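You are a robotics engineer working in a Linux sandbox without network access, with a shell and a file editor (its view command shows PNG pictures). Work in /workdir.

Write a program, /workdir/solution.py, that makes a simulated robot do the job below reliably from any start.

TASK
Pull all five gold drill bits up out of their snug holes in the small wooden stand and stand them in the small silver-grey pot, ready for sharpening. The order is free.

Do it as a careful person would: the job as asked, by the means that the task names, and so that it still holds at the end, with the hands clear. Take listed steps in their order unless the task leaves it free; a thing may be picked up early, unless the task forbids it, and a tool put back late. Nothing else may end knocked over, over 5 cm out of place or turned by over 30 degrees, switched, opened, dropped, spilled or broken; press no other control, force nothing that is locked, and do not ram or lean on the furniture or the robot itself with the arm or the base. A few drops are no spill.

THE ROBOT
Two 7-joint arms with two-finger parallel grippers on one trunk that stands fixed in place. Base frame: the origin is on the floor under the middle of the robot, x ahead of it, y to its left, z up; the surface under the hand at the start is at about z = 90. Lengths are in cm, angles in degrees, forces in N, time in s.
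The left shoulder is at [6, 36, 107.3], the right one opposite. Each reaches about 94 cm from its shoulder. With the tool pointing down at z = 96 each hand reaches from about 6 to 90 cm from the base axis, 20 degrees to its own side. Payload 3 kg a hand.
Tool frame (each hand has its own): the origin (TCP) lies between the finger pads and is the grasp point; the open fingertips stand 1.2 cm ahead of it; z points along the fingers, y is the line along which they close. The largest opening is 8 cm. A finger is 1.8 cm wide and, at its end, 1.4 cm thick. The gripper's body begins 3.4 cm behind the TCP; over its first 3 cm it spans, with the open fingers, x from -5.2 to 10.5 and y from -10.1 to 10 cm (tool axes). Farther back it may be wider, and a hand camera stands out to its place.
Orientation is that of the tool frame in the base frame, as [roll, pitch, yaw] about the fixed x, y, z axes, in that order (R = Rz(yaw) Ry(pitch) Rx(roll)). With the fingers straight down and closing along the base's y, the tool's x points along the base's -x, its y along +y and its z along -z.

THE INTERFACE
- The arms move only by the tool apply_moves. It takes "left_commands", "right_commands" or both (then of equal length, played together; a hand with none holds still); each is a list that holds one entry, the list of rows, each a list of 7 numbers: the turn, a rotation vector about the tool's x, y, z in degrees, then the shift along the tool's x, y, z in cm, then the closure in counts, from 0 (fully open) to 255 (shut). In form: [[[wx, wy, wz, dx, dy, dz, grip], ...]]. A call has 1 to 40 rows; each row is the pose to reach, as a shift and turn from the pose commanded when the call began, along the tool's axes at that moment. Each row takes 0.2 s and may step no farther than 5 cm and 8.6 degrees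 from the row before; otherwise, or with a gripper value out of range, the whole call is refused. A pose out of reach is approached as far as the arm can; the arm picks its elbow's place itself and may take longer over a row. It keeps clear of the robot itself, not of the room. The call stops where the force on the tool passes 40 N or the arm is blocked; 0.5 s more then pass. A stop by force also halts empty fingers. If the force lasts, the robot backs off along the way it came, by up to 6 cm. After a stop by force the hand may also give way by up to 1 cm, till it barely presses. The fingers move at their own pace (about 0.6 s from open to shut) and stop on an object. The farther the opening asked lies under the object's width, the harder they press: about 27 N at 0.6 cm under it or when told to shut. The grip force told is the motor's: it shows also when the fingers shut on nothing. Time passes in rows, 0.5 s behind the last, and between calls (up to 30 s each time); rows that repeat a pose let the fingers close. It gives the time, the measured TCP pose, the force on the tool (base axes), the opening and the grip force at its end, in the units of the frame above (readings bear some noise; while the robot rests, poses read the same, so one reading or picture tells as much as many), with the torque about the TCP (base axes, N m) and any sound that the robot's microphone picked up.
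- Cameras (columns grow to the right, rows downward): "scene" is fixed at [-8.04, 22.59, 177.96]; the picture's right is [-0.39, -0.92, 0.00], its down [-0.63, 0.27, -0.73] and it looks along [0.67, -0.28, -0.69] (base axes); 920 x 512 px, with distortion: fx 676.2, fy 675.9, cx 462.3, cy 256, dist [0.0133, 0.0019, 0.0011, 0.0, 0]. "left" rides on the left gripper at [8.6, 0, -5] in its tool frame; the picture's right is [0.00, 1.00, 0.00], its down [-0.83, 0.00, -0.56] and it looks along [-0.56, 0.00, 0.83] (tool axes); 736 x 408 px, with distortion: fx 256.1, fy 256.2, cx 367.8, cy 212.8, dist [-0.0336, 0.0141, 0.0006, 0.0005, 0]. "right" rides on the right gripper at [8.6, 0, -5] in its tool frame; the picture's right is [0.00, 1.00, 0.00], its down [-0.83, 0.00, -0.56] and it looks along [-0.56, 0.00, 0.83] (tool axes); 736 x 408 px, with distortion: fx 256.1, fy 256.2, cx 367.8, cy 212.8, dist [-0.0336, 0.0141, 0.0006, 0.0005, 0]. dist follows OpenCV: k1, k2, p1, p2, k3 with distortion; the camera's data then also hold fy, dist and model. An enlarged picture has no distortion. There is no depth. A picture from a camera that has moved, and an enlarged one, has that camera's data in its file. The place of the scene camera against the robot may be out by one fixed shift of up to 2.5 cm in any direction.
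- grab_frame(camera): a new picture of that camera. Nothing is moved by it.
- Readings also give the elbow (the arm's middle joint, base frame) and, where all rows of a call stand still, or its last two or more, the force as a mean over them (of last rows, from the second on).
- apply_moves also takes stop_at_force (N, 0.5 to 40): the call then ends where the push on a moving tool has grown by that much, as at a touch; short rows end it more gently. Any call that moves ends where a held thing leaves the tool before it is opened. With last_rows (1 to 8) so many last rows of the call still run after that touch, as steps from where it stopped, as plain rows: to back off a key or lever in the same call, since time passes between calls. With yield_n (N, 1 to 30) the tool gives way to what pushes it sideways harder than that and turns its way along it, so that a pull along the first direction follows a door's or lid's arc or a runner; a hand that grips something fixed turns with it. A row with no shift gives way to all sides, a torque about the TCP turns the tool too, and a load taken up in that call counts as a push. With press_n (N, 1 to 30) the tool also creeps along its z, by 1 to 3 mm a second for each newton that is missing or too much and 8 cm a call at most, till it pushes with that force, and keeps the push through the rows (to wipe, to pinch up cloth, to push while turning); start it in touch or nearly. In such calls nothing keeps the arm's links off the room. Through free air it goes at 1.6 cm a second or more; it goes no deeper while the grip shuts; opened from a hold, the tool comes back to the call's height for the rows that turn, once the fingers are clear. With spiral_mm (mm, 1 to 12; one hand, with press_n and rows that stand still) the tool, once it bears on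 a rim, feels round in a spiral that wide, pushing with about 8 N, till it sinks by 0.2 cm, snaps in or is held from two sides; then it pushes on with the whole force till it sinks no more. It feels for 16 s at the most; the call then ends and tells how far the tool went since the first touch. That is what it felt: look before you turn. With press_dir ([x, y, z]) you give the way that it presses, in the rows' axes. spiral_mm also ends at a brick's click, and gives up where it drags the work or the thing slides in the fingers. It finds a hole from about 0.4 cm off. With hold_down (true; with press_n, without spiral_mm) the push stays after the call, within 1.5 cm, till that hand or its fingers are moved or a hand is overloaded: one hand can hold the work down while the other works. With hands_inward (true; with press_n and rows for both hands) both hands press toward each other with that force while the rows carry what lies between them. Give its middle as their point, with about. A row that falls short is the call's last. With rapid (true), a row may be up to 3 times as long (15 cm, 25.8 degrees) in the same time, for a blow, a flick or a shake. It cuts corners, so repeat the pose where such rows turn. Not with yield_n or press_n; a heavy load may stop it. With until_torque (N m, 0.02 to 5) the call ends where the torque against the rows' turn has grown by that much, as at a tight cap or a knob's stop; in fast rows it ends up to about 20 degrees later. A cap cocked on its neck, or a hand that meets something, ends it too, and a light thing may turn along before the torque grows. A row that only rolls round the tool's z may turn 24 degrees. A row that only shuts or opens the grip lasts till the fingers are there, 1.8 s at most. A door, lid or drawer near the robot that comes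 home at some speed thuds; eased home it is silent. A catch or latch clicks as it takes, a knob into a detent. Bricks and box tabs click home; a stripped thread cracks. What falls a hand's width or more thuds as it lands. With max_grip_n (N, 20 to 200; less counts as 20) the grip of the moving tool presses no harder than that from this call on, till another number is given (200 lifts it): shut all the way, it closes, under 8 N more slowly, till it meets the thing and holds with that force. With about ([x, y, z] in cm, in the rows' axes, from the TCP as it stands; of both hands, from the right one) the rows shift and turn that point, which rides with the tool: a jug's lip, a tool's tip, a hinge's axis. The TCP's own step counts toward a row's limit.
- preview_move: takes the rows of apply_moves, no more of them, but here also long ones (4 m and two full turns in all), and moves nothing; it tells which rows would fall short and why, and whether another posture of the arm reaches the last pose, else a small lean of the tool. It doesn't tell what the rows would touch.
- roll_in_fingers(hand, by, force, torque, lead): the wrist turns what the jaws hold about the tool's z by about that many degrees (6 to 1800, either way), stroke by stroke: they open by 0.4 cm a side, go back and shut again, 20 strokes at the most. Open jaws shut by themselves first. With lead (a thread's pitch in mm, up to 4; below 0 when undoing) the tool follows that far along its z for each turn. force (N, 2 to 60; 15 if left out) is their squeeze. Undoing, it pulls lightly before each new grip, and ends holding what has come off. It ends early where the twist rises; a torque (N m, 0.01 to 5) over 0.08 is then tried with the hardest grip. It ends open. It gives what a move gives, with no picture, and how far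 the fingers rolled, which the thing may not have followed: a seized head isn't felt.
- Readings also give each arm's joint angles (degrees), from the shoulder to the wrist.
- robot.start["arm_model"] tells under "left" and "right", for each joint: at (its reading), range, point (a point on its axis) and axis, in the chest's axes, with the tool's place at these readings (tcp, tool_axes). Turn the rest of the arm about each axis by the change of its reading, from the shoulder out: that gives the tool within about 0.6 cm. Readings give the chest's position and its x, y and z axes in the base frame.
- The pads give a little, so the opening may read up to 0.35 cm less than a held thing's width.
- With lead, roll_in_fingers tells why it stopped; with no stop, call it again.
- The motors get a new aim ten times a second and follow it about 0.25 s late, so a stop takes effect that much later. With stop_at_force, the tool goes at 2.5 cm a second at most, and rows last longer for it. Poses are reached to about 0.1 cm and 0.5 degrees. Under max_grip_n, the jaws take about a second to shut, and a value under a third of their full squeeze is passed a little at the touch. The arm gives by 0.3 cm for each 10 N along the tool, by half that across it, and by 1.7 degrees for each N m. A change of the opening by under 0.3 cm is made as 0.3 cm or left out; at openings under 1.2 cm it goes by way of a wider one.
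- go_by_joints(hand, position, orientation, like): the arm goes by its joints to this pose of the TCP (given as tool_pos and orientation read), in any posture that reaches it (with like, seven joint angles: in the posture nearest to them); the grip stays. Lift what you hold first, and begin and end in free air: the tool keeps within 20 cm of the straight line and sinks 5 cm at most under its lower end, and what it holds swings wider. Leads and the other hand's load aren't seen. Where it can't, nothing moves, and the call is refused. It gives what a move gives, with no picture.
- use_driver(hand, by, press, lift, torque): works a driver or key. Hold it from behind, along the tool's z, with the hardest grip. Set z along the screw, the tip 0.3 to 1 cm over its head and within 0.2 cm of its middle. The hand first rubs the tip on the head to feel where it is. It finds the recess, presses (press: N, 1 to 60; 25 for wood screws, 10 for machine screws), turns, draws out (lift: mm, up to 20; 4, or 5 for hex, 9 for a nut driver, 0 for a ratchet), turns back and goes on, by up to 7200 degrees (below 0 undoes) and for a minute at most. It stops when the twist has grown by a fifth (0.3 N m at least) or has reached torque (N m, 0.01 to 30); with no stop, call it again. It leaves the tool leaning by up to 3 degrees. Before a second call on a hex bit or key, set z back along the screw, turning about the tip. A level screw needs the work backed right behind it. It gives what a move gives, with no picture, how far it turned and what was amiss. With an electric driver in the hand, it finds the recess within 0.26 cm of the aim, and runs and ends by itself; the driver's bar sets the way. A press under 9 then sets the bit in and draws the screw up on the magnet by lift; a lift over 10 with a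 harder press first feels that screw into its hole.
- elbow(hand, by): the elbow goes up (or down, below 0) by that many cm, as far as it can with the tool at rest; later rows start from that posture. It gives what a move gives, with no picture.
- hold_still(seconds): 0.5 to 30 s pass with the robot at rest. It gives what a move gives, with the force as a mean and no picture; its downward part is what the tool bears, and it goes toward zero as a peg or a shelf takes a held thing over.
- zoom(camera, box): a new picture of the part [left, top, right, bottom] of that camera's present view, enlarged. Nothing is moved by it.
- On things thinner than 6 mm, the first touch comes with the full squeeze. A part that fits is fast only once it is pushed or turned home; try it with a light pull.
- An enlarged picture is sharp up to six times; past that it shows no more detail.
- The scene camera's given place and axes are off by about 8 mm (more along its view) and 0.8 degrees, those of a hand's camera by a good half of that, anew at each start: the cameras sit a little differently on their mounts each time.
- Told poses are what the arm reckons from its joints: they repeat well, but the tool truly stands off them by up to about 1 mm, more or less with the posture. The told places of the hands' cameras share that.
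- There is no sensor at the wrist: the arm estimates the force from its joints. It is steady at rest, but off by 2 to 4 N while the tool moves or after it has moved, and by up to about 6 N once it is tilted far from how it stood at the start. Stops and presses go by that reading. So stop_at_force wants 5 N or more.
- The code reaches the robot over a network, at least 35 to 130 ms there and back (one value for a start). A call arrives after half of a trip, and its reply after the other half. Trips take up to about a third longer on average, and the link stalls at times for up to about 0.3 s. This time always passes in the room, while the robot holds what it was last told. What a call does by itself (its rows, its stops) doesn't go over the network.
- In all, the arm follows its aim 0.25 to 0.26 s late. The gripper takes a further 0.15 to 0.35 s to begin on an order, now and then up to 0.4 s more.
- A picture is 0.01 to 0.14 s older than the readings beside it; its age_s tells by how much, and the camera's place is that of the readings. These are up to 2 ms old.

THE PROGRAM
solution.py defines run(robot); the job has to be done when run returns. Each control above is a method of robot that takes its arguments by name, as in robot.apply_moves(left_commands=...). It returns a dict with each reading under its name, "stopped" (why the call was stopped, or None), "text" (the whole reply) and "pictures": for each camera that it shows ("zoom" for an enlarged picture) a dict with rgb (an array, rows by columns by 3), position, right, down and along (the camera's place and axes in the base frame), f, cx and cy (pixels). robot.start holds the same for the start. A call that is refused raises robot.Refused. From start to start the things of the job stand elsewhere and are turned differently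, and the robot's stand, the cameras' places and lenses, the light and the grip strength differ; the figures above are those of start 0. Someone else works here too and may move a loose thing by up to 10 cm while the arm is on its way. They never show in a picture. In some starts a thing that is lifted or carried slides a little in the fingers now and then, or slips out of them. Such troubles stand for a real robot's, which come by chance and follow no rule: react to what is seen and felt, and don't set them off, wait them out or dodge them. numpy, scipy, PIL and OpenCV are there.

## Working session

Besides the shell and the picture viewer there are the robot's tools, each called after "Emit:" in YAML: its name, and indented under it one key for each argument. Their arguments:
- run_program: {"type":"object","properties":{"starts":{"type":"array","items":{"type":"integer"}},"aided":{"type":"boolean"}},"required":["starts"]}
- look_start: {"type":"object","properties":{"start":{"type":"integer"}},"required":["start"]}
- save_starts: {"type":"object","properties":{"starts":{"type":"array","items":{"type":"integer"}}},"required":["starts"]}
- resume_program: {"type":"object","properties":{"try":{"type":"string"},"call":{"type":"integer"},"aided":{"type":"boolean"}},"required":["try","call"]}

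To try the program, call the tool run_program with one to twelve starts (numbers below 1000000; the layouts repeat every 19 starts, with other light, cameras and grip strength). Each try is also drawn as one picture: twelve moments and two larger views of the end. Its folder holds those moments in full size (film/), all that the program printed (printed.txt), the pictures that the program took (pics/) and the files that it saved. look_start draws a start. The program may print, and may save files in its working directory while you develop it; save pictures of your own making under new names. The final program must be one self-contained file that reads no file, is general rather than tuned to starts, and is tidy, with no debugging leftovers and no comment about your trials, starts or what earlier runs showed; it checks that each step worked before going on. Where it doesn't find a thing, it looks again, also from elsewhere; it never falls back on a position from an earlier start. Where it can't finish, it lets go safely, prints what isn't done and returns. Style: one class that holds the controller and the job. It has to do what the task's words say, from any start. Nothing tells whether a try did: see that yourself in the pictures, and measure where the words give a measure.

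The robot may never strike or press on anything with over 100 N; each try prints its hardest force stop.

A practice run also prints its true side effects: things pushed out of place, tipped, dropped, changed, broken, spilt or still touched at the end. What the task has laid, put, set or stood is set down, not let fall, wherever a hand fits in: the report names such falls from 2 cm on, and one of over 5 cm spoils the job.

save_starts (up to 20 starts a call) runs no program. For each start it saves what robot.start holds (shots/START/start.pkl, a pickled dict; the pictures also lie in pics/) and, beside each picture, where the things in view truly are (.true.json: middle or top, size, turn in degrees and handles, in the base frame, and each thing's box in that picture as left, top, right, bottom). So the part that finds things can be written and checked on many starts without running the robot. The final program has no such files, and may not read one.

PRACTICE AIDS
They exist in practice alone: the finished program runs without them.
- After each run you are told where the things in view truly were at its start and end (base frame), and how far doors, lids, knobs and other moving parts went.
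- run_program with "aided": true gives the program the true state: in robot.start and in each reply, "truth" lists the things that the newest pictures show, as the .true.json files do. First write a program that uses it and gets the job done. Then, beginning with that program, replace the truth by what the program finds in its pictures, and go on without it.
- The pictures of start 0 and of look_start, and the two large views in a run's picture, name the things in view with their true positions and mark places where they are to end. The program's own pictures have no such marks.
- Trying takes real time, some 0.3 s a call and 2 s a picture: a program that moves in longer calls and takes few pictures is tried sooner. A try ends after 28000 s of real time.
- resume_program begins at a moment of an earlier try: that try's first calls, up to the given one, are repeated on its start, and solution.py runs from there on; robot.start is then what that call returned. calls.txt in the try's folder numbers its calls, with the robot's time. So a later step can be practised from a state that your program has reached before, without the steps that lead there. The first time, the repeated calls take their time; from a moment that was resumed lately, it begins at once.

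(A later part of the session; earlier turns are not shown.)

View /workdir/runs/041_start502/film.png

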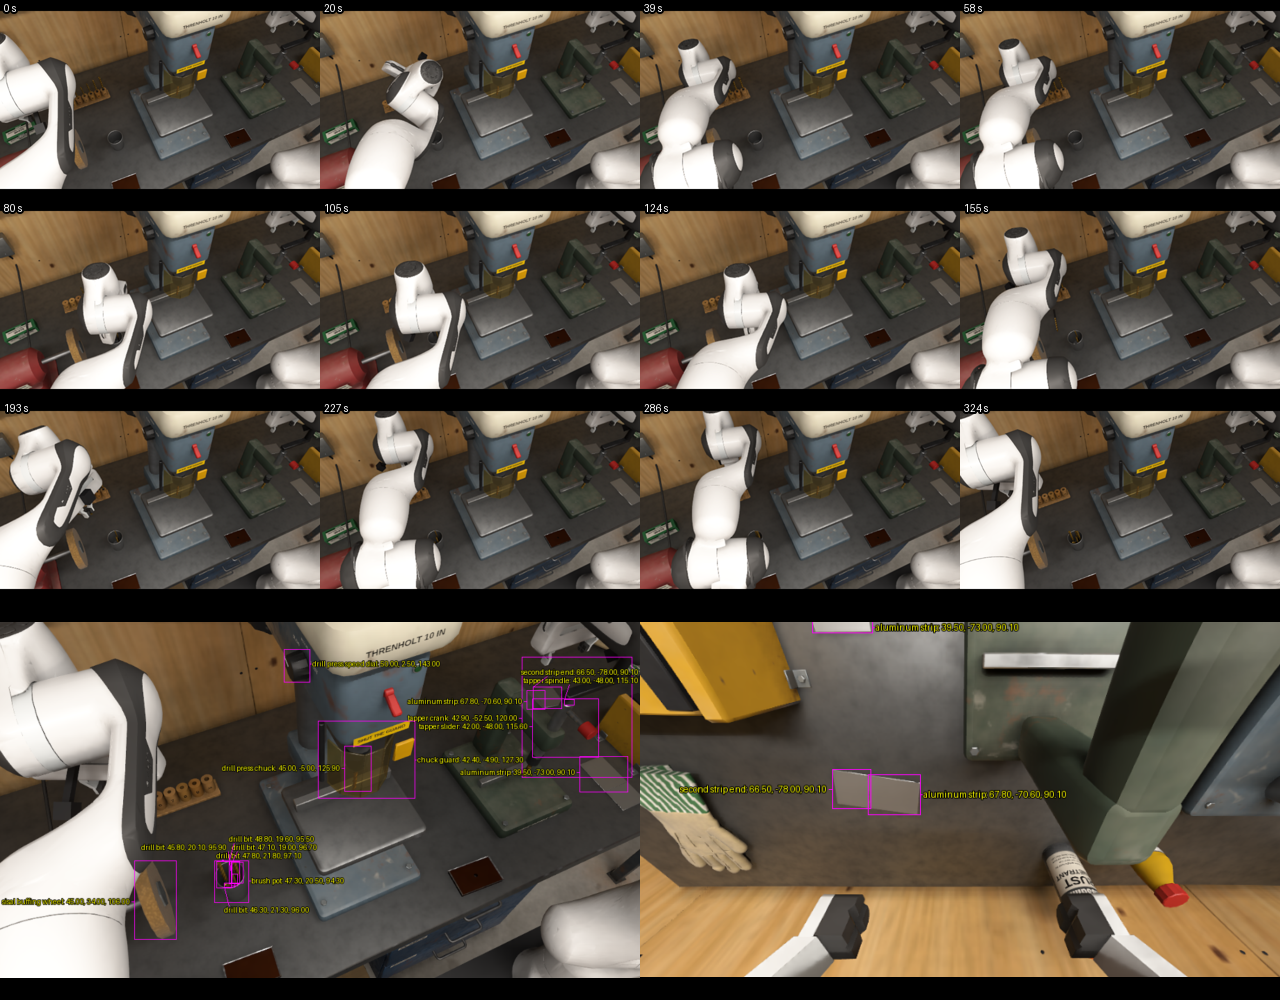

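View /workdir/runs/041_start504/film.png

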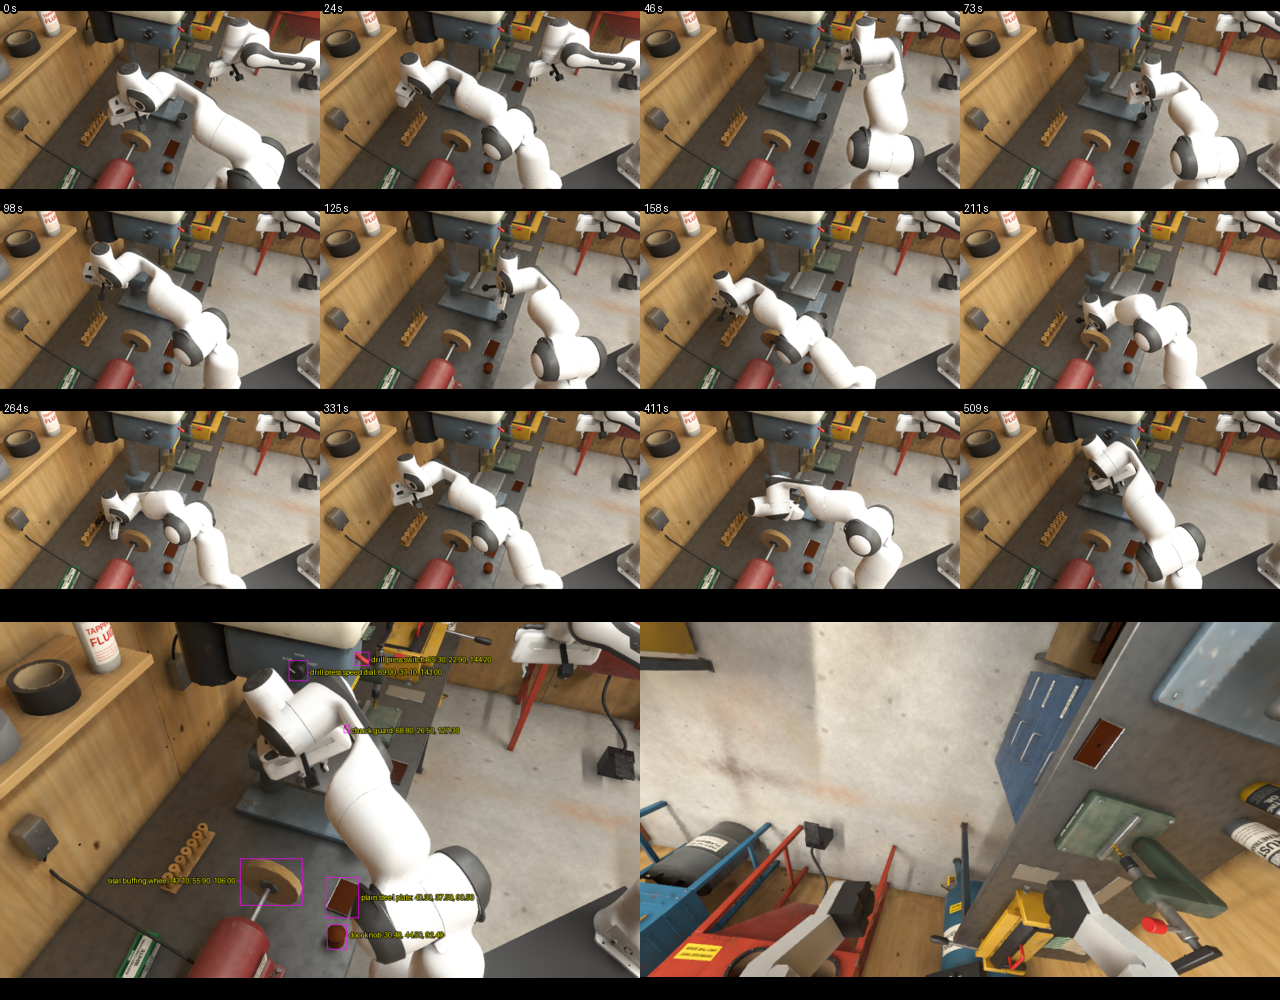

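Emit:
run_program:
  starts: [512,513,514,515,516,517,518,519,520,521,522,523]

```text
start 512: the program ran to its end; ended at 254 s after 151 calls; force stops 0; side effects: none; picture: runs/042_start512/film.png
truly, at the start (base frame, cm): drill bit middle [80.0, 23.0, 97.5], turned -90.0 degrees; brush pot middle [60.1, 40.9, 94.3], turned 96.0 degrees; drill bit middle [80.0, 26.0, 97.1], turned -90.0 degrees; drill bit middle [80.0, 29.0, 96.7], turned -90.0 degrees; drill bit middle [80.0, 32.0, 96.3], turned -90.0 degrees; drill bit middle [80.0, 35.0, 95.9], turned -90.0 degrees; chuck guard middle [47.4, 0.1, 127.3], turned to 0.0 degrees (shut 0.0, open 100.0); drill press chuck middle [50.0, 0.0, 125.9], turned to 0.0 degrees (shut 0.0, open 360.0); drill press quill middle [50.0, 0.0, 136.0], slid to -0.0 (shut -0.1, open 6.2); sisal buffing wheel middle [50.0, 39.0, 106.0], turned to 0.0 degrees (shut 0.0, open 360.0); buffing machine switch middle [41.4, 60.0, 95.2], turned to -0.0 degrees (shut 0.0, open 50.0); cotton buffing wheel middle [50.0, 81.0, 106.0], turned to 0.0 degrees (shut 0.0, open 360.0); door knob middle [33.0, 40.0, 92.4], turned -90.0 degrees; drilled steel plate middle [34.0, -23.0, 90.5], turned -93.0 degrees
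truly, at the end (base frame, cm): drill bit middle [59.9, 41.3, 97.1], turned -158.0 degrees; brush pot middle [60.1, 40.9, 94.3], turned 95.0 degrees; drill bit middle [60.5, 42.8, 96.6], turned -7.0 degrees; drill bit middle [61.0, 39.9, 96.1], turned 30.0 degrees; drill bit middle [61.4, 41.0, 95.6], turned -134.0 degrees; drill bit middle [61.3, 41.5, 95.3], turned -148.0 degrees; sisal buffing wheel middle [50.0, 39.0, 106.0], turned to 0.0 degrees (shut 0.0, open 360.0); chuck guard middle [47.4, 0.1, 127.3], turned to 0.0 degrees (shut 0.0, open 100.0); drill press quill middle [50.0, 0.0, 136.0], slid to -0.0 (shut -0.1, open 6.2); drill press chuck middle [50.0, 0.0, 125.9], turned to 0.0 degrees (shut 0.0, open 360.0); tapper slider middle [47.0, -43.0, 115.6], slid to 0.04 (shut 0.0, open 4.1); tapper spindle middle [48.0, -43.0, 115.1], slid to 0.0 (shut 0.0, open 1.2); tapper crank middle [48.0, -47.5, 120.0], turned to 0.0 degrees (shut 0.0, open 360.0); compound box middle [75.0, 62.0, 92.0], turned -82.0 degrees
truly, parts that move: chuck guard turns from 0 (shut) to 100 (open) degrees: 0 at the start, 0 to 0 on the way, 0 at the end; drill press chuck turns from 0 (shut) to 360 (open) degrees: 0 at the start, 0 to 0 on the way, 0 at the end; drill press quill slides from -1 (shut) to 62 (open) mm: -0 at the start, -0 to -0 on the way, -0 at the end; sisal buffing wheel turns from 0 (shut) to 360 (open) degrees: 0 at the start, 0 to 0 on the way, 0 at the end; buffing machine switch turns from 0 (shut) to 50 (open) degrees: -0 at the start, -0 to -0 on the way, -0 at the end; cotton buffing wheel turns from 0 (shut) to 360 (open) degrees: 0 at the start, 0 to 0 on the way, 0 at the end; tapper slider slides from 0 (shut) to 41 (open) mm: 0.4 at the start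, 0.4 to 0.4 on the way, 0.4 at the end; tapper crank turns from 0 (shut) to 360 (open) degrees: 0 at the start, 0 to 0 on the way, 0 at the end
Done: all five bits stand in the pot.

start 513: the program ran to its end; ended at 230 s after 131 calls; force stops 0; side effects: none; picture: runs/042_start513/film.png
truly, at the start (base frame, cm): drill bit middle [75.0, 18.0, 97.5], turned -90.0 degrees; brush pot middle [60.5, 29.8, 94.3], turned 162.0 degrees; drill bit middle [75.0, 21.0, 97.1], turned -90.0 degrees; drill bit middle [75.0, 24.0, 96.7], turned -90.0 degrees; drill bit middle [75.0, 27.0, 96.3], turned -90.0 degrees; drill bit middle [75.0, 30.0, 95.9], turned -90.0 degrees; spray can middle [83.0, -37.0, 100.0], turned -90.0 degrees; oil bottle middle [75.0, -27.0, 98.5], turned -90.0 degrees; sisal buffing wheel middle [45.0, 34.0, 106.0], turned to 0.0 degrees (shut 0.0, open 360.0); tapper crank middle [43.0, -52.5, 120.0], turned to 0.0 degrees (shut 0.0, open 360.0); buffing machine switch middle [36.4, 55.0, 95.2], turned to -0.0 degrees (shut 0.0, open 50.0); cotton buffing wheel middle [45.0, 76.0, 106.0], turned to 0.0 degrees (shut 0.0, open 360.0); drill press chuck middle [45.0, -5.0, 125.9], turned to 0.0 degrees (shut 0.0, open 360.0); door knob middle [28.0, 35.0, 92.4], turned -90.0 degrees; chuck guard middle [42.4, -4.9, 127.3], turned to 0.0 degrees (shut 0.0, open 100.0); aluminum strip middle [67.8, -70.6, 90.1], turned -10.0 degrees
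truly, at the end (base frame, cm): drill bit middle [61.5, 28.6, 97.2], turned -81.0 degrees; brush pot middle [60.5, 29.8, 94.3], turned 162.0 degrees; drill bit middle [60.5, 28.6, 96.3], turned -122.0 degrees; drill bit middle [61.3, 31.1, 96.3], turned -67.0 degrees; drill bit middle [58.9, 29.3, 95.9], turned -171.0 degrees; drill bit middle [62.0, 29.5, 95.5], turned -66.0 degrees; spray can middle [83.0, -37.0, 100.0], turned -90.0 degrees; oil bottle middle [75.0, -27.0, 98.5], turned -90.0 degrees; sisal buffing wheel middle [45.0, 34.0, 106.0], turned to 0.0 degrees (shut 0.0, open 360.0); compound box middle [70.0, 57.0, 92.0], turned -82.0 degrees; cotton buffing wheel middle [45.0, 76.0, 106.0], turned to 0.0 degrees (shut 0.0, open 360.0); aluminum strip middle [67.8, -70.6, 90.1], turned -10.0 degrees; door knob middle [28.0, 35.0, 92.4], turned -90.0 degrees
truly, parts that move: sisal buffing wheel turns from 0 (shut) to 360 (open) degrees: 0 at the start, 0 to 0 on the way, 0 at the end; tapper crank turns from 0 (shut) to 360 (open) degrees: 0 at the start, 0 to 0 on the way, 0 at the end; buffing machine switch turns from 0 (shut) to 50 (open) degrees: -0 at the start, -0 to -0 on the way, -0 at the end; cotton buffing wheel turns from 0 (shut) to 360 (open) degrees: 0 at the start, 0 to 0 on the way, 0 at the end; drill press chuck turns from 0 (shut) to 360 (open) degrees: 0 at the start, 0 to 0 on the way, 0 at the end; chuck guard turns from 0 (shut) to 100 (open) degrees: 0 at the start, 0 to 0 on the way, 0 at the end
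Done: all five bits stand in the pot.

start 514: the program ran to its end; ended at 289 s after 178 calls; force stops 0; side effects: none; picture: runs/042_start514/film.png
truly, at the start (base frame, cm): drill bit middle [75.0, 13.0, 97.5], turned -90.0 degrees; brush pot middle [65.8, 20.9, 94.3], turned -148.0 degrees; drill bit middle [75.0, 16.0, 97.1], turned -90.0 degrees; drill bit middle [75.0, 19.0, 96.7], turned -90.0 degrees; drill bit middle [75.0, 22.0, 96.3], turned -90.0 degrees; drill bit middle [75.0, 25.0, 95.9], turned -90.0 degrees; chuck guard middle [42.4, -9.9, 127.3], turned to 0.0 degrees (shut 0.0, open 100.0); drill press chuck middle [45.0, -10.0, 125.9], turned to 0.0 degrees (shut 0.0, open 360.0); sisal buffing wheel middle [45.0, 29.0, 106.0], turned to 0.0 degrees (shut 0.0, open 360.0); buffing machine switch middle [36.4, 50.0, 95.2], turned to -0.0 degrees (shut 0.0, open 50.0); cotton buffing wheel middle [45.0, 71.0, 106.0], turned to 0.0 degrees (shut 0.0, open 360.0); plain steel plate middle [30.0, 18.0, 90.5], turned -94.0 degrees; drilled steel plate middle [29.0, -33.0, 90.5], turned -93.0 degrees; door knob middle [28.0, 30.0, 92.4], turned -90.0 degrees; compound box middle [70.0, 52.0, 92.0], turned -82.0 degrees; tape roll middle [81.0, 47.6, 154.2], turned -90.0 degrees
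truly, at the end (base frame, cm): drill bit middle [64.3, 22.3, 97.2], turned -52.0 degrees; brush pot middle [65.8, 20.9, 94.3], turned -148.0 degrees; drill bit middle [65.6, 19.5, 96.7], turned -90.0 degrees; drill bit middle [65.2, 22.2, 96.3], turned -3.0 degrees; drill bit middle [66.8, 22.2, 95.9], turned -90.0 degrees; drill bit middle [65.0, 20.5, 95.2], turned -91.0 degrees; tapper crank middle [43.0, -57.5, 120.0], turned to 0.0 degrees (shut 0.0, open 360.0); sisal buffing wheel middle [45.0, 29.0, 106.0], turned to 0.0 degrees (shut 0.0, open 360.0); tapper slider middle [42.0, -53.0, 115.6], slid to 0.04 (shut 0.0, open 4.1); tapper spindle middle [43.0, -53.0, 115.1], slid to 0.0 (shut 0.0, open 1.2); drill press chuck middle [45.0, -10.0, 125.9], turned to 0.0 degrees (shut 0.0, open 360.0); chuck guard middle [42.4, -9.9, 127.3], turned to 0.0 degrees (shut 0.0, open 100.0)
truly, parts that move: chuck guard turns from 0 (shut) to 100 (open) degrees: 0 at the start, 0 to 0 on the way, 0 at the end; drill press chuck turns from 0 (shut) to 360 (open) degrees: 0 at the start, 0 to 0 on the way, 0 at the end; sisal buffing wheel turns from 0 (shut) to 360 (open) degrees: 0 at the start, 0 to 0 on the way, 0 at the end; buffing machine switch turns from 0 (shut) to 50 (open) degrees: -0 at the start, -0 to -0 on the way, -0 at the end; cotton buffing wheel turns from 0 (shut) to 360 (open) degrees: 0 at the start, 0 to 0 on the way, 0 at the end; tapper crank turns from 0 (shut) to 360 (open) degrees: 0 at the start, 0 to 0 on the way, 0 at the end; tapper slider slides from 0 (shut) to 41 (open) mm: 0.4 at the start, 0.4 to 0.4 on the way, 0.4 at the end; tapper spindle slides from 0 (shut) to 12 (open) mm: 0 at the start, 0 to 0 on the way, 0 at the end
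Done: all five bits stand in the pot.

start 515: the program ran to its end; ended at 238 s after 133 calls; force stops 0; side effects: none; picture: runs/042_start515/film.png
truly, at the start (base frame, cm): drill bit middle [80.0, 43.0, 97.5], turned -90.0 degrees; brush pot middle [64.9, 56.1, 94.3], turned -154.0 degrees; drill bit middle [80.0, 46.0, 97.1], turned -90.0 degrees; drill bit middle [80.0, 49.0, 96.7], turned -90.0 degrees; drill bit middle [80.0, 52.0, 96.3], turned -90.0 degrees; drill bit middle [80.0, 55.0, 95.9], turned -90.0 degrees; chuck guard middle [47.4, 20.1, 127.3], turned to 0.0 degrees (shut 0.0, open 100.0); drill press chuck middle [50.0, 20.0, 125.9], turned to 0.0 degrees (shut 0.0, open 360.0); drill press quill middle [50.0, 20.0, 136.0], slid to -0.0 (shut -0.1, open 6.2); sisal buffing wheel middle [50.0, 59.0, 106.0], turned to 0.0 degrees (shut 0.0, open 360.0); tapper slider middle [47.0, -23.0, 115.6], slid to 0.04 (shut 0.0, open 4.1); drilled steel plate middle [34.0, -3.0, 90.5], turned -93.0 degrees; door knob middle [33.0, 60.0, 92.4], turned -90.0 degrees; tapper crank middle [48.0, -27.5, 120.0], turned to 0.0 degrees (shut 0.0, open 360.0); plain steel plate middle [35.0, 48.0, 90.5], turned -93.0 degrees; buffing machine switch middle [41.4, 80.0, 95.2], turned to -0.0 degrees (shut 0.0, open 50.0)
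truly, at the end (base frame, cm): drill bit middle [63.3, 55.9, 97.1], turned 23.0 degrees; brush pot middle [64.9, 56.1, 94.3], turned -154.0 degrees; drill bit middle [66.1, 56.6, 96.7], turned -53.0 degrees; drill bit middle [64.4, 57.8, 96.3], turned -48.0 degrees; drill bit middle [64.4, 54.6, 95.9], turned -166.0 degrees; drill bit middle [66.2, 55.2, 95.5], turned -69.0 degrees; sisal buffing wheel middle [50.0, 59.0, 106.0], turned to 0.0 degrees (shut 0.0, open 360.0); tapper slider middle [47.0, -23.0, 115.6], slid to 0.04 (shut 0.0, open 4.1); tapper crank middle [48.0, -27.5, 120.0], turned to 0.0 degrees (shut 0.0, open 360.0); chuck guard middle [47.4, 20.1, 127.3], turned to 0.0 degrees (shut 0.0, open 100.0); drill press quill middle [50.0, 20.0, 136.0], slid to -0.0 (shut -0.1, open 6.2); drill press chuck middle [50.0, 20.0, 125.9], turned to 0.0 degrees (shut 0.0, open 360.0); compound box middle [75.0, 82.0, 92.0], turned -82.0 degrees; drilled steel plate middle [34.0, -3.0, 90.5], turned -93.0 degrees; door knob middle [33.0, 60.0, 92.4], turned -90.0 degrees
truly, parts that move: chuck guard turns from 0 (shut) to 100 (open) degrees: 0 at the start, 0 to 0 on the way, 0 at the end; drill press chuck turns from 0 (shut) to 360 (open) degrees: 0 at the start, 0 to 0 on the way, 0 at the end; drill press quill slides from -1 (shut) to 62 (open) mm: -0 at the start, -0 to -0 on the way, -0 at the end; sisal buffing wheel turns from 0 (shut) to 360 (open) degrees: 0 at the start, 0 to 0 on the way, 0 at the end; tapper slider slides from 0 (shut) to 41 (open) mm: 0.4 at the start, 0.4 to 0.4 on the way, 0.4 at the end; tapper crank turns from 0 (shut) to 360 (open) degrees: 0 at the start, 0 to 0 on the way, 0 at the end; buffing machine switch turns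 from 0 (shut) to 50 (open) degrees: -0 at the start, -0 to -0 on the way, -0 at the end; cotton buffing wheel turns from 0 (shut) to 360 (open) degrees: 0 at the start, 0 to 0 on the way, 0 at the end
Done: all five bits stand in the pot.

start 516: the program ran to its end; ended at 292 s after 157 calls; force stops 0; side effects: none; picture: runs/042_start516/film.png
truly, at the start (base frame, cm): drill bit middle [80.0, 23.0, 97.5], turned -90.0 degrees; brush pot middle [31.8, 16.2, 94.3], turned 2.0 degrees; drill bit middle [80.0, 26.0, 97.1], turned -90.0 degrees; drill bit middle [80.0, 29.0, 96.7], turned -90.0 degrees; drill bit middle [80.0, 32.0, 96.3], turned -90.0 degrees; drill bit middle [80.0, 35.0, 95.9], turned -90.0 degrees; chuck guard middle [47.4, 0.1, 127.3], turned to 0.0 degrees (shut 0.0, open 100.0); drill press chuck middle [50.0, 0.0, 125.9], turned to 0.0 degrees (shut 0.0, open 360.0); drill press quill middle [50.0, 0.0, 136.0], slid to -0.0 (shut -0.1, open 6.2); sisal buffing wheel middle [50.0, 39.0, 106.0], turned to 0.0 degrees (shut 0.0, open 360.0); buffing machine switch middle [41.4, 60.0, 95.2], turned to -0.0 degrees (shut 0.0, open 50.0); drilled steel plate middle [34.0, -23.0, 90.5], turned -93.0 degrees; door knob middle [33.0, 40.0, 92.4], turned -90.0 degrees; cotton buffing wheel middle [50.0, 81.0, 106.0], turned to 0.0 degrees (shut 0.0, open 360.0); plain steel plate middle [35.0, 28.0, 90.5], turned -93.0 degrees; tapper slider middle [47.0, -43.0, 115.6], slid to 0.04 (shut 0.0, open 4.1)
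truly, at the end (base frame, cm): drill bit middle [30.3, 16.5, 96.9], turned 51.0 degrees; brush pot middle [31.8, 16.2, 94.3], turned 2.0 degrees; drill bit middle [31.5, 17.4, 96.7], turned -45.0 degrees; drill bit middle [31.2, 14.8, 96.3], turned -163.0 degrees; drill bit middle [33.3, 16.9, 95.9], turned -80.0 degrees; drill bit middle [33.1, 15.1, 95.5], turned -80.0 degrees; sisal buffing wheel middle [50.0, 39.0, 106.0], turned to 0.0 degrees (shut 0.0, open 360.0); drill press chuck middle [50.0, 0.0, 125.9], turned to 0.0 degrees (shut 0.0, open 360.0); chuck guard middle [47.4, 0.1, 127.3], turned to 0.0 degrees (shut 0.0, open 100.0); plain steel plate middle [35.0, 28.0, 90.5], turned -93.0 degrees; tapper slider middle [47.0, -43.0, 115.6], slid to 0.04 (shut 0.0, open 4.1); tapper spindle middle [48.0, -43.0, 115.1], slid to 0.0 (shut 0.0, open 1.2); tapper crank middle [48.0, -47.5, 120.0], turned to 0.0 degrees (shut 0.0, open 360.0); door knob middle [33.0, 40.0, 92.4], turned -90.0 degrees; drilled steel plate middle [34.0, -23.0, 90.5], turned -93.0 degrees
truly, parts that move: chuck guard turns from 0 (shut) to 100 (open) degrees: 0 at the start, 0 to 0 on the way, 0 at the end; drill press chuck turns from 0 (shut) to 360 (open) degrees: 0 at the start, 0 to 0 on the way, 0 at the end; drill press quill slides from -1 (shut) to 62 (open) mm: -0 at the start, -0 to -0 on the way, -0 at the end; sisal buffing wheel turns from 0 (shut) to 360 (open) degrees: 0 at the start, 0 to 0 on the way, 0 at the end; buffing machine switch turns from 0 (shut) to 50 (open) degrees: -0 at the start, -0 to -0 on the way, -0 at the end; cotton buffing wheel turns from 0 (shut) to 360 (open) degrees: 0 at the start, 0 to 0 on the way, 0 at the end; tapper slider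 slides from 0 (shut) to 41 (open) mm: 0.4 at the start, 0.4 to 0.4 on the way, 0.4 at the end; tapper crank turns from 0 (shut) to 360 (open) degrees: 0 at the start, 0 to 0 on the way, 0 at the end
Done: all five bits stand in the pot.

start 517: the program ran to its end; ended at 254 s after 139 calls; force stops 0; side effects: none; picture: runs/042_start517/film.png
truly, at the start (base frame, cm): drill bit middle [51.6, -82.7, 97.5], turned -135.0 degrees; brush pot middle [29.8, -60.7, 94.3], turned 55.0 degrees; drill bit middle [53.8, -80.6, 97.1], turned -135.0 degrees; drill bit middle [55.9, -78.5, 96.7], turned -135.0 degrees; drill bit middle [58.0, -76.4, 96.3], turned -135.0 degrees; drill bit middle [60.1, -74.2, 95.9], turned -135.0 degrees; sisal buffing wheel middle [41.7, -50.2, 106.0], turned to 0.0 degrees (shut 0.0, open 360.0); drill press speed dial middle [23.0, -76.0, 143.0], turned to 0.0 degrees (shut 0.0, open 120.0); cotton buffing wheel middle [71.4, -20.5, 106.0], turned to 0.0 degrees (shut 0.0, open 360.0); chuck guard middle [12.3, -75.9, 127.3], turned to 0.0 degrees (shut 0.0, open 100.0); drill press chuck middle [14.2, -77.8, 125.9], turned to 0.0 degrees (shut 0.0, open 360.0); drill press quill middle [14.2, -77.8, 136.0], slid to -0.0 (shut -0.1, open 6.2); buffing machine switch middle [50.5, -29.2, 95.2], turned to -0.0 degrees (shut 0.0, open 50.0); door knob middle [30.4, -37.5, 92.4], turned -135.0 degrees; hex bar middle [66.5, -2.8, 90.9], turned -137.0 degrees; plain steel plate middle [23.3, -47.4, 90.5], turned -138.0 degrees
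truly, at the end (base frame, cm): drill bit middle [28.7, -61.8, 97.1], turned -98.0 degrees; brush pot middle [29.8, -60.7, 94.3], turned 55.0 degrees; drill bit middle [29.9, -61.9, 96.4], turned -146.0 degrees; drill bit middle [28.0, -60.6, 96.3], turned -6.0 degrees; drill bit middle [31.1, -60.0, 95.9], turned -95.0 degrees; drill bit middle [31.0, -61.8, 95.5], turned -104.0 degrees; sisal buffing wheel middle [41.7, -50.2, 106.0], turned to 0.0 degrees (shut 0.0, open 360.0); drill press speed dial middle [23.0, -76.0, 143.0], turned to 0.0 degrees (shut 0.0, open 120.0); drill press chuck middle [14.2, -77.8, 125.9], turned to 0.0 degrees (shut 0.0, open 360.0); chuck guard middle [12.3, -75.9, 127.3], turned to 0.0 degrees (shut 0.0, open 100.0); cotton buffing wheel middle [71.4, -20.5, 106.0], turned to 0.0 degrees (shut 0.0, open 360.0); drill press quill middle [14.2, -77.8, 136.0], slid to -0.0 (shut -0.1, open 6.2); buffing machine switch middle [50.5, -29.2, 95.2], turned to -0.0 degrees (shut 0.0, open 50.0); plain steel plate middle [23.3, -47.4, 90.5], turned -138.0 degrees; hex bar middle [66.5, -2.8, 90.9], turned -137.0 degrees; wire wheel middle [87.0, -4.9, 106.0], turned to 0.0 degrees (shut 0.0, open 360.0)
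truly, parts that move: sisal buffing wheel turns from 0 (shut) to 360 (open) degrees: 0 at the start, 0 to 0 on the way, 0 at the end; drill press speed dial turns from 0 (shut) to 120 (open) degrees: 0 at the start, 0 to 0 on the way, 0 at the end; cotton buffing wheel turns from 0 (shut) to 360 (open) degrees: 0 at the start, 0 to 0 on the way, 0 at the end; chuck guard turns from 0 (shut) to 100 (open) degrees: 0 at the start, 0 to 0 on the way, 0 at the end; drill press chuck turns from 0 (shut) to 360 (open) degrees: 0 at the start, 0 to 0 on the way, 0 at the end; drill press quill slides from -1 (shut) to 62 (open) mm: -0 at the start, -0 to -0 on the way, -0 at the end; buffing machine switch turns from 0 (shut) to 50 (open) degrees: -0 at the start, -0 to -0 on the way, -0 at the end; wire wheel turns from 0 (shut) to 360 (open) degrees: 0 at the start, 0 to 0 on the way, 0 at the end
Done: all five bits stand in the pot.

start 518: the program ran to its end; ended at 224 s after 127 calls; force stops 0; side effects: none; picture: runs/042_start518/film.png
truly, at the start (base frame, cm): drill bit middle [61.5, 72.9, 97.5], turned -45.0 degrees; brush pot middle [56.7, 57.9, 94.3], turned 95.0 degrees; drill bit middle [59.4, 75.0, 97.1], turned -45.0 degrees; drill bit middle [57.2, 77.1, 96.7], turned -45.0 degrees; drill bit middle [55.1, 79.2, 96.3], turned -45.0 degrees; drill bit middle [53.0, 81.3, 95.9], turned -45.0 degrees; chuck guard middle [54.6, 33.6, 127.3], turned to 0.0 degrees (shut 0.0, open 100.0); drill press chuck middle [56.6, 35.4, 125.9], turned to 0.0 degrees (shut 0.0, open 360.0); drill press speed dial middle [54.8, 44.2, 143.0], turned to 0.0 degrees (shut 0.0, open 120.0); drill press switch middle [51.2, 30.0, 144.2],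 turned to -0.0 degrees (shut 0.0, open 50.0); sisal buffing wheel middle [29.0, 62.9, 106.0], turned to 0.0 degrees (shut 0.0, open 360.0); drilled steel plate middle [61.5, 7.8, 90.5], turned -48.0 degrees; plain steel plate middle [26.1, 44.6, 90.5], turned -48.0 degrees; tapper slider middle [84.9, 2.9, 115.6], slid to 0.04 (shut 0.0, open 4.1); tapper spindle middle [85.6, 3.6, 115.1], slid to 0.0 (shut 0.0, open 1.2); tapper crank middle [88.7, 0.4, 120.0], turned to 0.0 degrees (shut 0.0, open 360.0)
truly, at the end (base frame, cm): drill bit middle [56.8, 56.2, 97.1], turned -51.0 degrees; brush pot middle [56.7, 57.9, 94.3], turned 95.0 degrees; drill bit middle [55.3, 58.0, 96.7], turned -102.0 degrees; drill bit middle [58.1, 57.0, 96.3], turned -68.0 degrees; drill bit middle [56.3, 59.4, 95.9], turned -42.0 degrees; drill bit middle [58.1, 58.9, 95.5], turned -56.0 degrees; drill press speed dial middle [54.8, 44.2, 143.0], turned to 0.0 degrees (shut 0.0, open 120.0); chuck guard middle [54.6, 33.6, 127.3], turned to 0.0 degrees (shut 0.0, open 100.0); drill press chuck middle [56.6, 35.4, 125.9], turned to 0.0 degrees (shut 0.0, open 360.0); drilled steel plate middle [61.5, 7.8, 90.5], turned -48.0 degrees; drill press quill middle [56.6, 35.4, 136.0], slid to -0.0 (shut -0.1, open 6.2); drill press switch middle [51.2, 30.0, 144.2], turned to -0.0 degrees (shut 0.0, open 50.0); tapper slider middle [84.9, 2.9, 115.6], slid to 0.04 (shut 0.0, open 4.1); tapper spindle middle [85.6, 3.6, 115.1], slid to 0.0 (shut 0.0, open 1.2); tapper crank middle [88.7, 0.4, 120.0], turned to 0.0 degrees (shut 0.0, open 360.0)
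truly, parts that move: chuck guard turns from 0 (shut) to 100 (open) degrees: 0 at the start, 0 to 0 on the way, 0 at the end; drill press chuck turns from 0 (shut) to 360 (open) degrees: 0 at the start, 0 to 0 on the way, 0 at the end; drill press speed dial turns from 0 (shut) to 120 (open) degrees: 0 at the start, 0 to 0 on the way, 0 at the end; drill press switch turns from 0 (shut) to 50 (open) degrees: -0 at the start, -0 to -0 on the way, -0 at the end; sisal buffing wheel turns from 0 (shut) to 360 (open) degrees: 0 at the start, 0 to 0 on the way, 0 at the end; tapper slider slides from 0 (shut) to 41 (open) mm: 0.4 at the start, 0.4 to 0.4 on the way, 0.4 at the end; tapper spindle slides from 0 (shut) to 12 (open) mm: 0 at the start, 0 to 0 on the way, 0 at the end; tapper crank turns from 0 (shut) to 360 (open) degrees: 0 at the start, 0 to 0 on the way, 0 at the end
Done: all five bits stand in the pot.

start 519: the program ran to its end; ended at 221 s after 128 calls; force stops 0; side effects: none; picture: runs/042_start519/film.png
truly, at the start (base frame, cm): drill bit middle [75.0, -22.0, 97.5], turned -90.0 degrees; brush pot middle [62.1, -12.0, 94.3], turned -162.0 degrees; drill bit middle [75.0, -19.0, 97.1], turned -90.0 degrees; drill bit middle [75.0, -16.0, 96.7], turned -90.0 degrees; drill bit middle [75.0, -13.0, 96.3], turned -90.0 degrees; drill bit middle [75.0, -10.0, 95.9], turned -90.0 degrees; chuck guard middle [42.4, -44.9, 127.3], turned to 0.0 degrees (shut 0.0, open 100.0); drill press chuck middle [45.0, -45.0, 125.9], turned to 0.0 degrees (shut 0.0, open 360.0); drill press speed dial middle [50.0, -37.5, 143.0], turned to 0.0 degrees (shut 0.0, open 120.0); drill press quill middle [45.0, -45.0, 136.0], slid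 to -0.0 (shut -0.1, open 6.2); sisal buffing wheel middle [45.0, -6.0, 106.0], turned to 0.0 degrees (shut 0.0, open 360.0); cotton buffing wheel middle [45.0, 36.0, 106.0], turned to 0.0 degrees (shut 0.0, open 360.0); buffing machine switch middle [36.4, 15.0, 95.2], turned to -0.0 degrees (shut 0.0, open 50.0); tape roll middle [81.0, 12.6, 154.2], turned -90.0 degrees; compound box middle [70.0, 17.0, 92.0], turned -82.0 degrees; plain steel plate middle [30.0, -17.0, 90.5], turned -93.0 degrees
truly, at the end (base frame, cm): drill bit middle [61.6, -10.5, 97.1], turned 102.0 degrees; brush pot middle [62.1, -12.0, 94.3], turned -162.0 degrees; drill bit middle [62.5, -13.3, 96.7], turned -54.0 degrees; drill bit middle [60.6, -12.6, 96.3], turned -159.0 degrees; drill bit middle [62.8, -10.5, 95.9], turned -69.0 degrees; drill bit middle [63.7, -12.2, 95.5], turned -82.0 degrees; sisal buffing wheel middle [45.0, -6.0, 106.0], turned to 0.0 degrees (shut 0.0, open 360.0); cotton buffing wheel middle [45.0, 36.0, 106.0], turned to 0.0 degrees (shut 0.0, open 360.0); pin box middle [80.1, 44.5, 154.5], turned -91.0 degrees; drill press speed dial middle [50.0, -37.5, 143.0], turned to 0.0 degrees (shut 0.0, open 120.0); tape roll middle [81.1, -1.5, 154.2], turned -89.0 degrees; rivet box middle [79.6, 59.7, 156.0], turned -89.0 degrees; fluid bottle middle [78.3, -13.3, 161.0], turned -93.0 degrees; drill press chuck middle [45.0, -45.0, 125.9], turned to 0.0 degrees (shut 0.0, open 360.0); clamp box middle [81.0, 27.6, 157.0], turned -90.0 degrees; chuck guard middle [42.4, -44.9, 127.3], turned to 0.0 degrees (shut 0.0, open 100.0)
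truly, parts that move: chuck guard turns from 0 (shut) to 100 (open) degrees: 0 at the start, 0 to 0 on the way, 0 at the end; drill press chuck turns from 0 (shut) to 360 (open) degrees: 0 at the start, 0 to 0 on the way, 0 at the end; drill press speed dial turns from 0 (shut) to 120 (open) degrees: 0 at the start, 0 to 0 on the way, 0 at the end; drill press quill slides from -1 (shut) to 62 (open) mm: -0 at the start, -0 to -0 on the way, -0 at the end; sisal buffing wheel turns from 0 (shut) to 360 (open) degrees: 0 at the start, 0 to 0 on the way, 0 at the end; cotton buffing wheel turns from 0 (shut) to 360 (open) degrees: 0 at the start, 0 to 0 on the way, 0 at the end; buffing machine switch turns from 0 (shut) to 50 (open) degrees: -0 at the start, -0 to -0 on the way, -0 at the end; wire wheel turns from 0 (shut) to 360 (open) degrees: 0 at the start, 0 to 0 on the way, 0 at the end
Done: all five bits stand in the pot.

start 520: the program ran to its end; ended at 232 s after 132 calls; force stops 0; side effects: none; picture: runs/042_start520/film.png
truly, at the start (base frame, cm): drill bit middle [75.0, 8.0, 97.5], turned -90.0 degrees; drill bit middle [75.0, 11.0, 97.1], turned -90.0 degrees; drill bit middle [75.0, 14.0, 96.7], turned -90.0 degrees; drill bit middle [75.0, 17.0, 96.3], turned -90.0 degrees; drill bit middle [75.0, 20.0, 95.9], turned -90.0 degrees; tapper slider middle [42.0, -58.0, 115.6], slid to 0.04 (shut 0.0, open 4.1); tapper spindle middle [43.0, -58.0, 115.1], slid to 0.0 (shut 0.0, open 1.2); tapper crank middle [43.0, -62.5, 120.0], turned to 0.0 degrees (shut 0.0, open 360.0); sisal buffing wheel middle [45.0, 24.0, 106.0], turned to 0.0 degrees (shut 0.0, open 360.0); drilled steel plate middle [29.0, -38.0, 90.5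], turned -93.0 degrees; compound box middle [70.0, 47.0, 92.0], turned -82.0 degrees; cotton buffing wheel middle [45.0, 66.0, 106.0], turned to 0.0 degrees (shut 0.0, open 360.0); chuck guard middle [42.4, -14.9, 127.3], turned to 0.0 degrees (shut 0.0, open 100.0); drill press chuck middle [45.0, -15.0, 125.9], turned to 0.0 degrees (shut 0.0, open 360.0); strip end middle [32.0, -83.0, 90.1], turned to 0.0 degrees (shut 0.0, open 130.0); aluminum strip middle [39.5, -83.0, 90.1], turned -90.0 degrees
truly, at the end (base frame, cm): drill bit middle [46.1, 14.7, 97.1], turned 129.0 degrees; brush pot middle [46.8, 13.7, 94.3], turned 53.0 degrees; drill bit middle [46.7, 12.1, 96.7], turned 151.0 degrees; drill bit middle [48.1, 14.9, 96.3], turned -102.0 degrees; drill bit middle [45.3, 13.6, 95.9], turned -103.0 degrees; drill bit middle [48.2, 12.7, 95.5], turned -92.0 degrees; tapper slider middle [42.0, -58.0, 115.6], slid to 0.04 (shut 0.0, open 4.1); tapper spindle middle [43.0, -58.0, 115.1], slid to 0.0 (shut 0.0, open 1.2); tapper crank middle [43.0, -62.5, 120.0], turned to 0.0 degrees (shut 0.0, open 360.0); sisal buffing wheel middle [45.0, 24.0, 106.0], turned to 0.0 degrees (shut 0.0, open 360.0); drill press chuck middle [45.0, -15.0, 125.9], turned to 0.0 degrees (shut 0.0, open 360.0); chuck guard middle [42.4, -14.9, 127.3], turned to 0.0 degrees (shut 0.0, open 100.0); drill press quill middle [45.0, -15.0, 136.0], slid to -0.0 (shut -0.1, open 6.2); drilled steel plate middle [29.0, -38.0, 90.5], turned -93.0 degrees; strip end middle [32.0, -83.0, 90.1], turned to 0.0 degrees (shut 0.0, open 130.0); aluminum strip middle [39.5, -83.0, 90.1], turned -90.0 degrees
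truly, parts that move: tapper slider slides from 0 (shut) to 41 (open) mm: 0.4 at the start, 0.4 to 0.4 on the way, 0.4 at the end; tapper spindle slides from 0 (shut) to 12 (open) mm: 0 at the start, 0 to 0 on the way, 0 at the end; tapper crank turns from 0 (shut) to 360 (open) degrees: 0 at the start, 0 to 0 on the way, 0 at the end; sisal buffing wheel turns from 0 (shut) to 360 (open) degrees: 0 at the start, 0 to 0 on the way, 0 at the end; cotton buffing wheel turns from 0 (shut) to 360 (open) degrees: 0 at the start, 0 to 0 on the way, 0 at the end; chuck guard turns from 0 (shut) to 100 (open) degrees: 0 at the start, 0 to 0 on the way, 0 at the end; drill press chuck turns from 0 (shut) to 360 (open) degrees: 0 at the start, 0 to 0 on the way, 0 at the end; strip end turns from 0 (shut) to 130 (open) degrees: 0 at the start, 0 to 0 on the way, 0 at the end
Done: all five bits stand in the pot.

start 521: the program ran to its end; ended at 235 s after 137 calls; force stops 0; side effects: none; picture: runs/042_start521/film.png
truly, at the start (base frame, cm): drill bit middle [75.0, 18.0, 97.5], turned -90.0 degrees; brush pot middle [47.3, 20.5, 94.3], turned -78.0 degrees; drill bit middle [75.0, 21.0, 97.1], turned -90.0 degrees; drill bit middle [75.0, 24.0, 96.7], turned -90.0 degrees; drill bit middle [75.0, 27.0, 96.3], turned -90.0 degrees; drill bit middle [75.0, 30.0, 95.9], turned -90.0 degrees; sisal buffing wheel middle [45.0, 34.0, 106.0], turned to 0.0 degrees (shut 0.0, open 360.0); buffing machine switch middle [36.4, 55.0, 95.2], turned to -0.0 degrees (shut 0.0, open 50.0); aluminum strip middle [67.8, -70.6, 90.1], turned -10.0 degrees; aluminum strip middle [39.5, -73.0, 90.1], turned -90.0 degrees; second strip end middle [66.5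, -78.0, 90.1], turned to 0.0 degrees (shut 0.0, open 130.0); cotton buffing wheel middle [45.0, 76.0, 106.0], turned to 0.0 degrees (shut 0.0, open 360.0); spray can middle [83.0, -37.0, 100.0], turned -90.0 degrees; plain steel plate middle [30.0, 23.0, 90.5], turned -93.0 degrees; compound box middle [70.0, 57.0, 92.0], turned -82.0 degrees; oil bottle middle [75.0, -27.0, 98.5], turned -90.0 degrees
truly, at the end (base frame, cm): drill bit middle [46.1, 19.9, 97.1], turned -115.0 degrees; brush pot middle [47.3, 20.5, 94.3], turned -78.0 degrees; drill bit middle [48.1, 21.8, 96.7], turned -124.0 degrees; drill bit middle [46.4, 21.6, 96.3], turned -43.0 degrees; drill bit middle [47.1, 18.9, 95.9], turned -131.0 degrees; drill bit middle [48.6, 20.2, 95.5], turned -108.0 degrees; tapper crank middle [43.0, -52.5, 120.0], turned to 0.0 degrees (shut 0.0, open 360.0); sisal buffing wheel middle [45.0, 34.0, 106.0], turned to 0.0 degrees (shut 0.0, open 360.0); aluminum strip middle [67.8, -70.6, 90.1], turned -10.0 degrees; aluminum strip middle [39.5, -73.0, 90.1], turned -90.0 degrees; second strip end middle [66.5, -78.0, 90.1], turned to 0.0 degrees (shut 0.0, open 130.0); drill press chuck middle [45.0, -5.0, 125.9], turned to 0.0 degrees (shut 0.0, open 360.0); chuck guard middle [42.4, -4.9, 127.3], turned to 0.0 degrees (shut 0.0, open 100.0); door knob middle [28.0, 35.0, 92.4], turned -90.0 degrees; drill press quill middle [45.0, -5.0, 136.0], slid to -0.0 (shut -0.1, open 6.2); spray can middle [83.0, -37.0, 100.0], turned -90.0 degrees
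truly, parts that move: sisal buffing wheel turns from 0 (shut) to 360 (open) degrees: 0 at the start, 0 to 0 on the way, 0 at the end; buffing machine switch turns from 0 (shut) to 50 (open) degrees: -0 at the start, -0 to -0 on the way, -0 at the end; second strip end turns from 0 (shut) to 130 (open) degrees: 0 at the start, 0 to 0 on the way, 0 at the end; cotton buffing wheel turns from 0 (shut) to 360 (open) degrees: 0 at the start, 0 to 0 on the way, 0 at the end; drill press chuck turns from 0 (shut) to 360 (open) degrees: 0 at the start, 0 to 0 on the way, 0 at the end; chuck guard turns from 0 (shut) to 100 (open) degrees: 0 at the start, 0 to 0 on the way, 0 at the end; drill press quill slides from -1 (shut) to 62 (open) mm: -0 at the start, -0 to -0 on the way, -0 at the end; tapper crank turns from 0 (shut) to 360 (open) degrees: 0 at the start, 0 to 0 on the way, 0 at the end
Done: all five bits stand in the pot.

start 522: the program ran to its end; ended at 295 s after 168 calls; force stops 0; side effects: none; picture: runs/042_start522/film.png
truly, at the start (base frame, cm): drill bit middle [80.0, 23.0, 97.5], turned -90.0 degrees; brush pot middle [42.8, 22.3, 94.3], turned 82.0 degrees; drill bit middle [80.0, 26.0, 97.1], turned -90.0 degrees; drill bit middle [80.0, 29.0, 96.7], turned -90.0 degrees; drill bit middle [80.0, 32.0, 96.3], turned -90.0 degrees; drill bit middle [80.0, 35.0, 95.9], turned -90.0 degrees; chuck guard middle [47.4, 0.1, 127.3], turned to 0.0 degrees (shut 0.0, open 100.0); drill press chuck middle [50.0, 0.0, 125.9], turned to 0.0 degrees (shut 0.0, open 360.0); drill press quill middle [50.0, 0.0, 136.0], slid to -0.0 (shut -0.1, open 6.2); sisal buffing wheel middle [50.0, 39.0, 106.0], turned to 0.0 degrees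 (shut 0.0, open 360.0); door knob middle [33.0, 40.0, 92.4], turned -90.0 degrees; drilled steel plate middle [34.0, -23.0, 90.5], turned -93.0 degrees; buffing machine switch middle [41.4, 60.0, 95.2], turned to -0.0 degrees (shut 0.0, open 50.0); plain steel plate middle [35.0, 28.0, 90.5], turned -94.0 degrees; tapper slider middle [47.0, -43.0, 115.6], slid to 0.04 (shut 0.0, open 4.1)
truly, at the end (base frame, cm): drill bit middle [42.4, 23.7, 97.1], turned -105.0 degrees; brush pot middle [42.8, 22.3, 94.3], turned 82.0 degrees; drill bit middle [43.0, 20.8, 96.7], turned -58.0 degrees; drill bit middle [41.4, 21.9, 96.3], turned -135.0 degrees; drill bit middle [43.8, 23.4, 95.9], turned -75.0 degrees; drill bit middle [44.4, 21.8, 95.5], turned -101.0 degrees; sisal buffing wheel middle [50.0, 39.0, 106.0], turned to 0.0 degrees (shut 0.0, open 360.0); drill press chuck middle [50.0, 0.0, 125.9], turned to 0.0 degrees (shut 0.0, open 360.0); chuck guard middle [47.4, 0.1, 127.3], turned to 0.0 degrees (shut 0.0, open 100.0); drill press quill middle [50.0, 0.0, 136.0], slid to -0.0 (shut -0.1, open 6.2); tapper slider middle [47.0, -43.0, 115.6], slid to 0.04 (shut 0.0, open 4.1); tapper spindle middle [48.0, -43.0, 115.1], slid to 0.0 (shut 0.0, open 1.2); tapper crank middle [48.0, -47.5, 120.0], turned to 0.0 degrees (shut 0.0, open 360.0); plain steel plate middle [35.0, 28.0, 90.5], turned -94.0 degrees; door knob middle [33.0, 40.0, 92.4], turned -90.0 degrees; drilled steel plate middle [34.0, -23.0, 90.5], turned -93.0 degrees
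truly, parts that move: chuck guard turns from 0 (shut) to 100 (open) degrees: 0 at the start, 0 to 0 on the way, 0 at the end; drill press chuck turns from 0 (shut) to 360 (open) degrees: 0 at the start, 0 to 0 on the way, 0 at the end; drill press quill slides from -1 (shut) to 62 (open) mm: -0 at the start, -0 to -0 on the way, -0 at the end; sisal buffing wheel turns from 0 (shut) to 360 (open) degrees: 0 at the start, 0 to 0 on the way, 0 at the end; buffing machine switch turns from 0 (shut) to 50 (open) degrees: -0 at the start, -0 to -0 on the way, -0 at the end; tapper slider slides from 0 (shut) to 41 (open) mm: 0.4 at the start, 0.4 to 0.4 on the way, 0.4 at the end; tapper crank turns from 0 (shut) to 360 (open) degrees: 0 at the start, 0 to 0 on the way, 0 at the end; tapper spindle slides from 0 (shut) to 12 (open) mm: 0 at the start, 0 to 0 on the way, 0 at the end
Trouble: a bit slipped out of the fingers
Trouble: a bit slipped out of the fingers
Done: all five bits stand in the pot.

start 523: the program ran to its end; ended at 278 s after 170 calls; force stops 0; side effects: none; picture: runs/042_start523/film.png
truly, at the start (base frame, cm): drill bit middle [75.7, 65.8, 97.5], turned -45.0 degrees; brush pot middle [52.3, 25.7, 94.3], turned 132.0 degrees; drill bit middle [73.5, 67.9, 97.1], turned -45.0 degrees; drill bit middle [71.4, 70.0, 96.7], turned -45.0 degrees; drill bit middle [69.3, 72.1, 96.3], turned -45.0 degrees; drill bit middle [67.2, 74.2, 95.9], turned -45.0 degrees; sisal buffing wheel middle [43.1, 55.9, 106.0], turned to 0.0 degrees (shut 0.0, open 360.0); chuck guard middle [68.8, 26.5, 127.3], turned to 0.0 degrees (shut 0.0, open 100.0); door knob middle [30.4, 44.5, 92.4], turned -45.0 degrees; plain steel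 plate middle [40.3, 37.5, 90.5], turned -48.0 degrees; drill press chuck middle [70.7, 28.3, 125.9], turned to 0.0 degrees (shut 0.0, open 360.0); drilled steel plate middle [75.7, 0.7, 90.5], turned -48.0 degrees
truly, at the end (base frame, cm): drill bit middle [51.8, 24.3, 97.1], turned -59.0 degrees; brush pot middle [52.3, 25.7, 94.3], turned 132.0 degrees; drill bit middle [52.3, 27.1, 96.4], turned -22.0 degrees; drill bit middle [53.9, 25.8, 96.1], turned -69.0 degrees; drill bit middle [51.1, 25.9, 95.7], turned 175.0 degrees; drill bit middle [53.0, 25.5, 95.2], turned -22.0 degrees; drill press chuck middle [70.7, 28.3, 125.9], turned to 0.0 degrees (shut 0.0, open 360.0); chuck guard middle [68.8, 26.5, 127.3], turned to 0.0 degrees (shut 0.0, open 100.0); sisal buffing wheel middle [43.1, 55.9, 106.0], turned to 0.0 degrees (shut 0.0, open 360.0); plain steel plate middle [40.3, 37.5, 90.5], turned -48.0 degrees; door knob middle [30.4, 44.5, 92.4], turned -45.0 degrees; drilled steel plate middle [75.7, 0.7, 90.5], turned -48.0 degrees
truly, parts that move: sisal buffing wheel turns from 0 (shut) to 360 (open) degrees: 0 at the start, 0 to 0 on the way, 0 at the end; chuck guard turns from 0 (shut) to 100 (open) degrees: 0 at the start, 0 to 0 on the way, 0 at the end; drill press chuck turns from 0 (shut) to 360 (open) degrees: 0 at the start, 0 to 0 on the way, 0 at the end; drill press quill slides from -1 (shut) to 62 (open) mm: -0 at the start, -0 to -0 on the way, -0 at the end; buffing machine switch turns from 0 (shut) to 50 (open) degrees: -0 at the start, -0 to -0 on the way, -0 at the end
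Done: all five bits stand in the pot.
```

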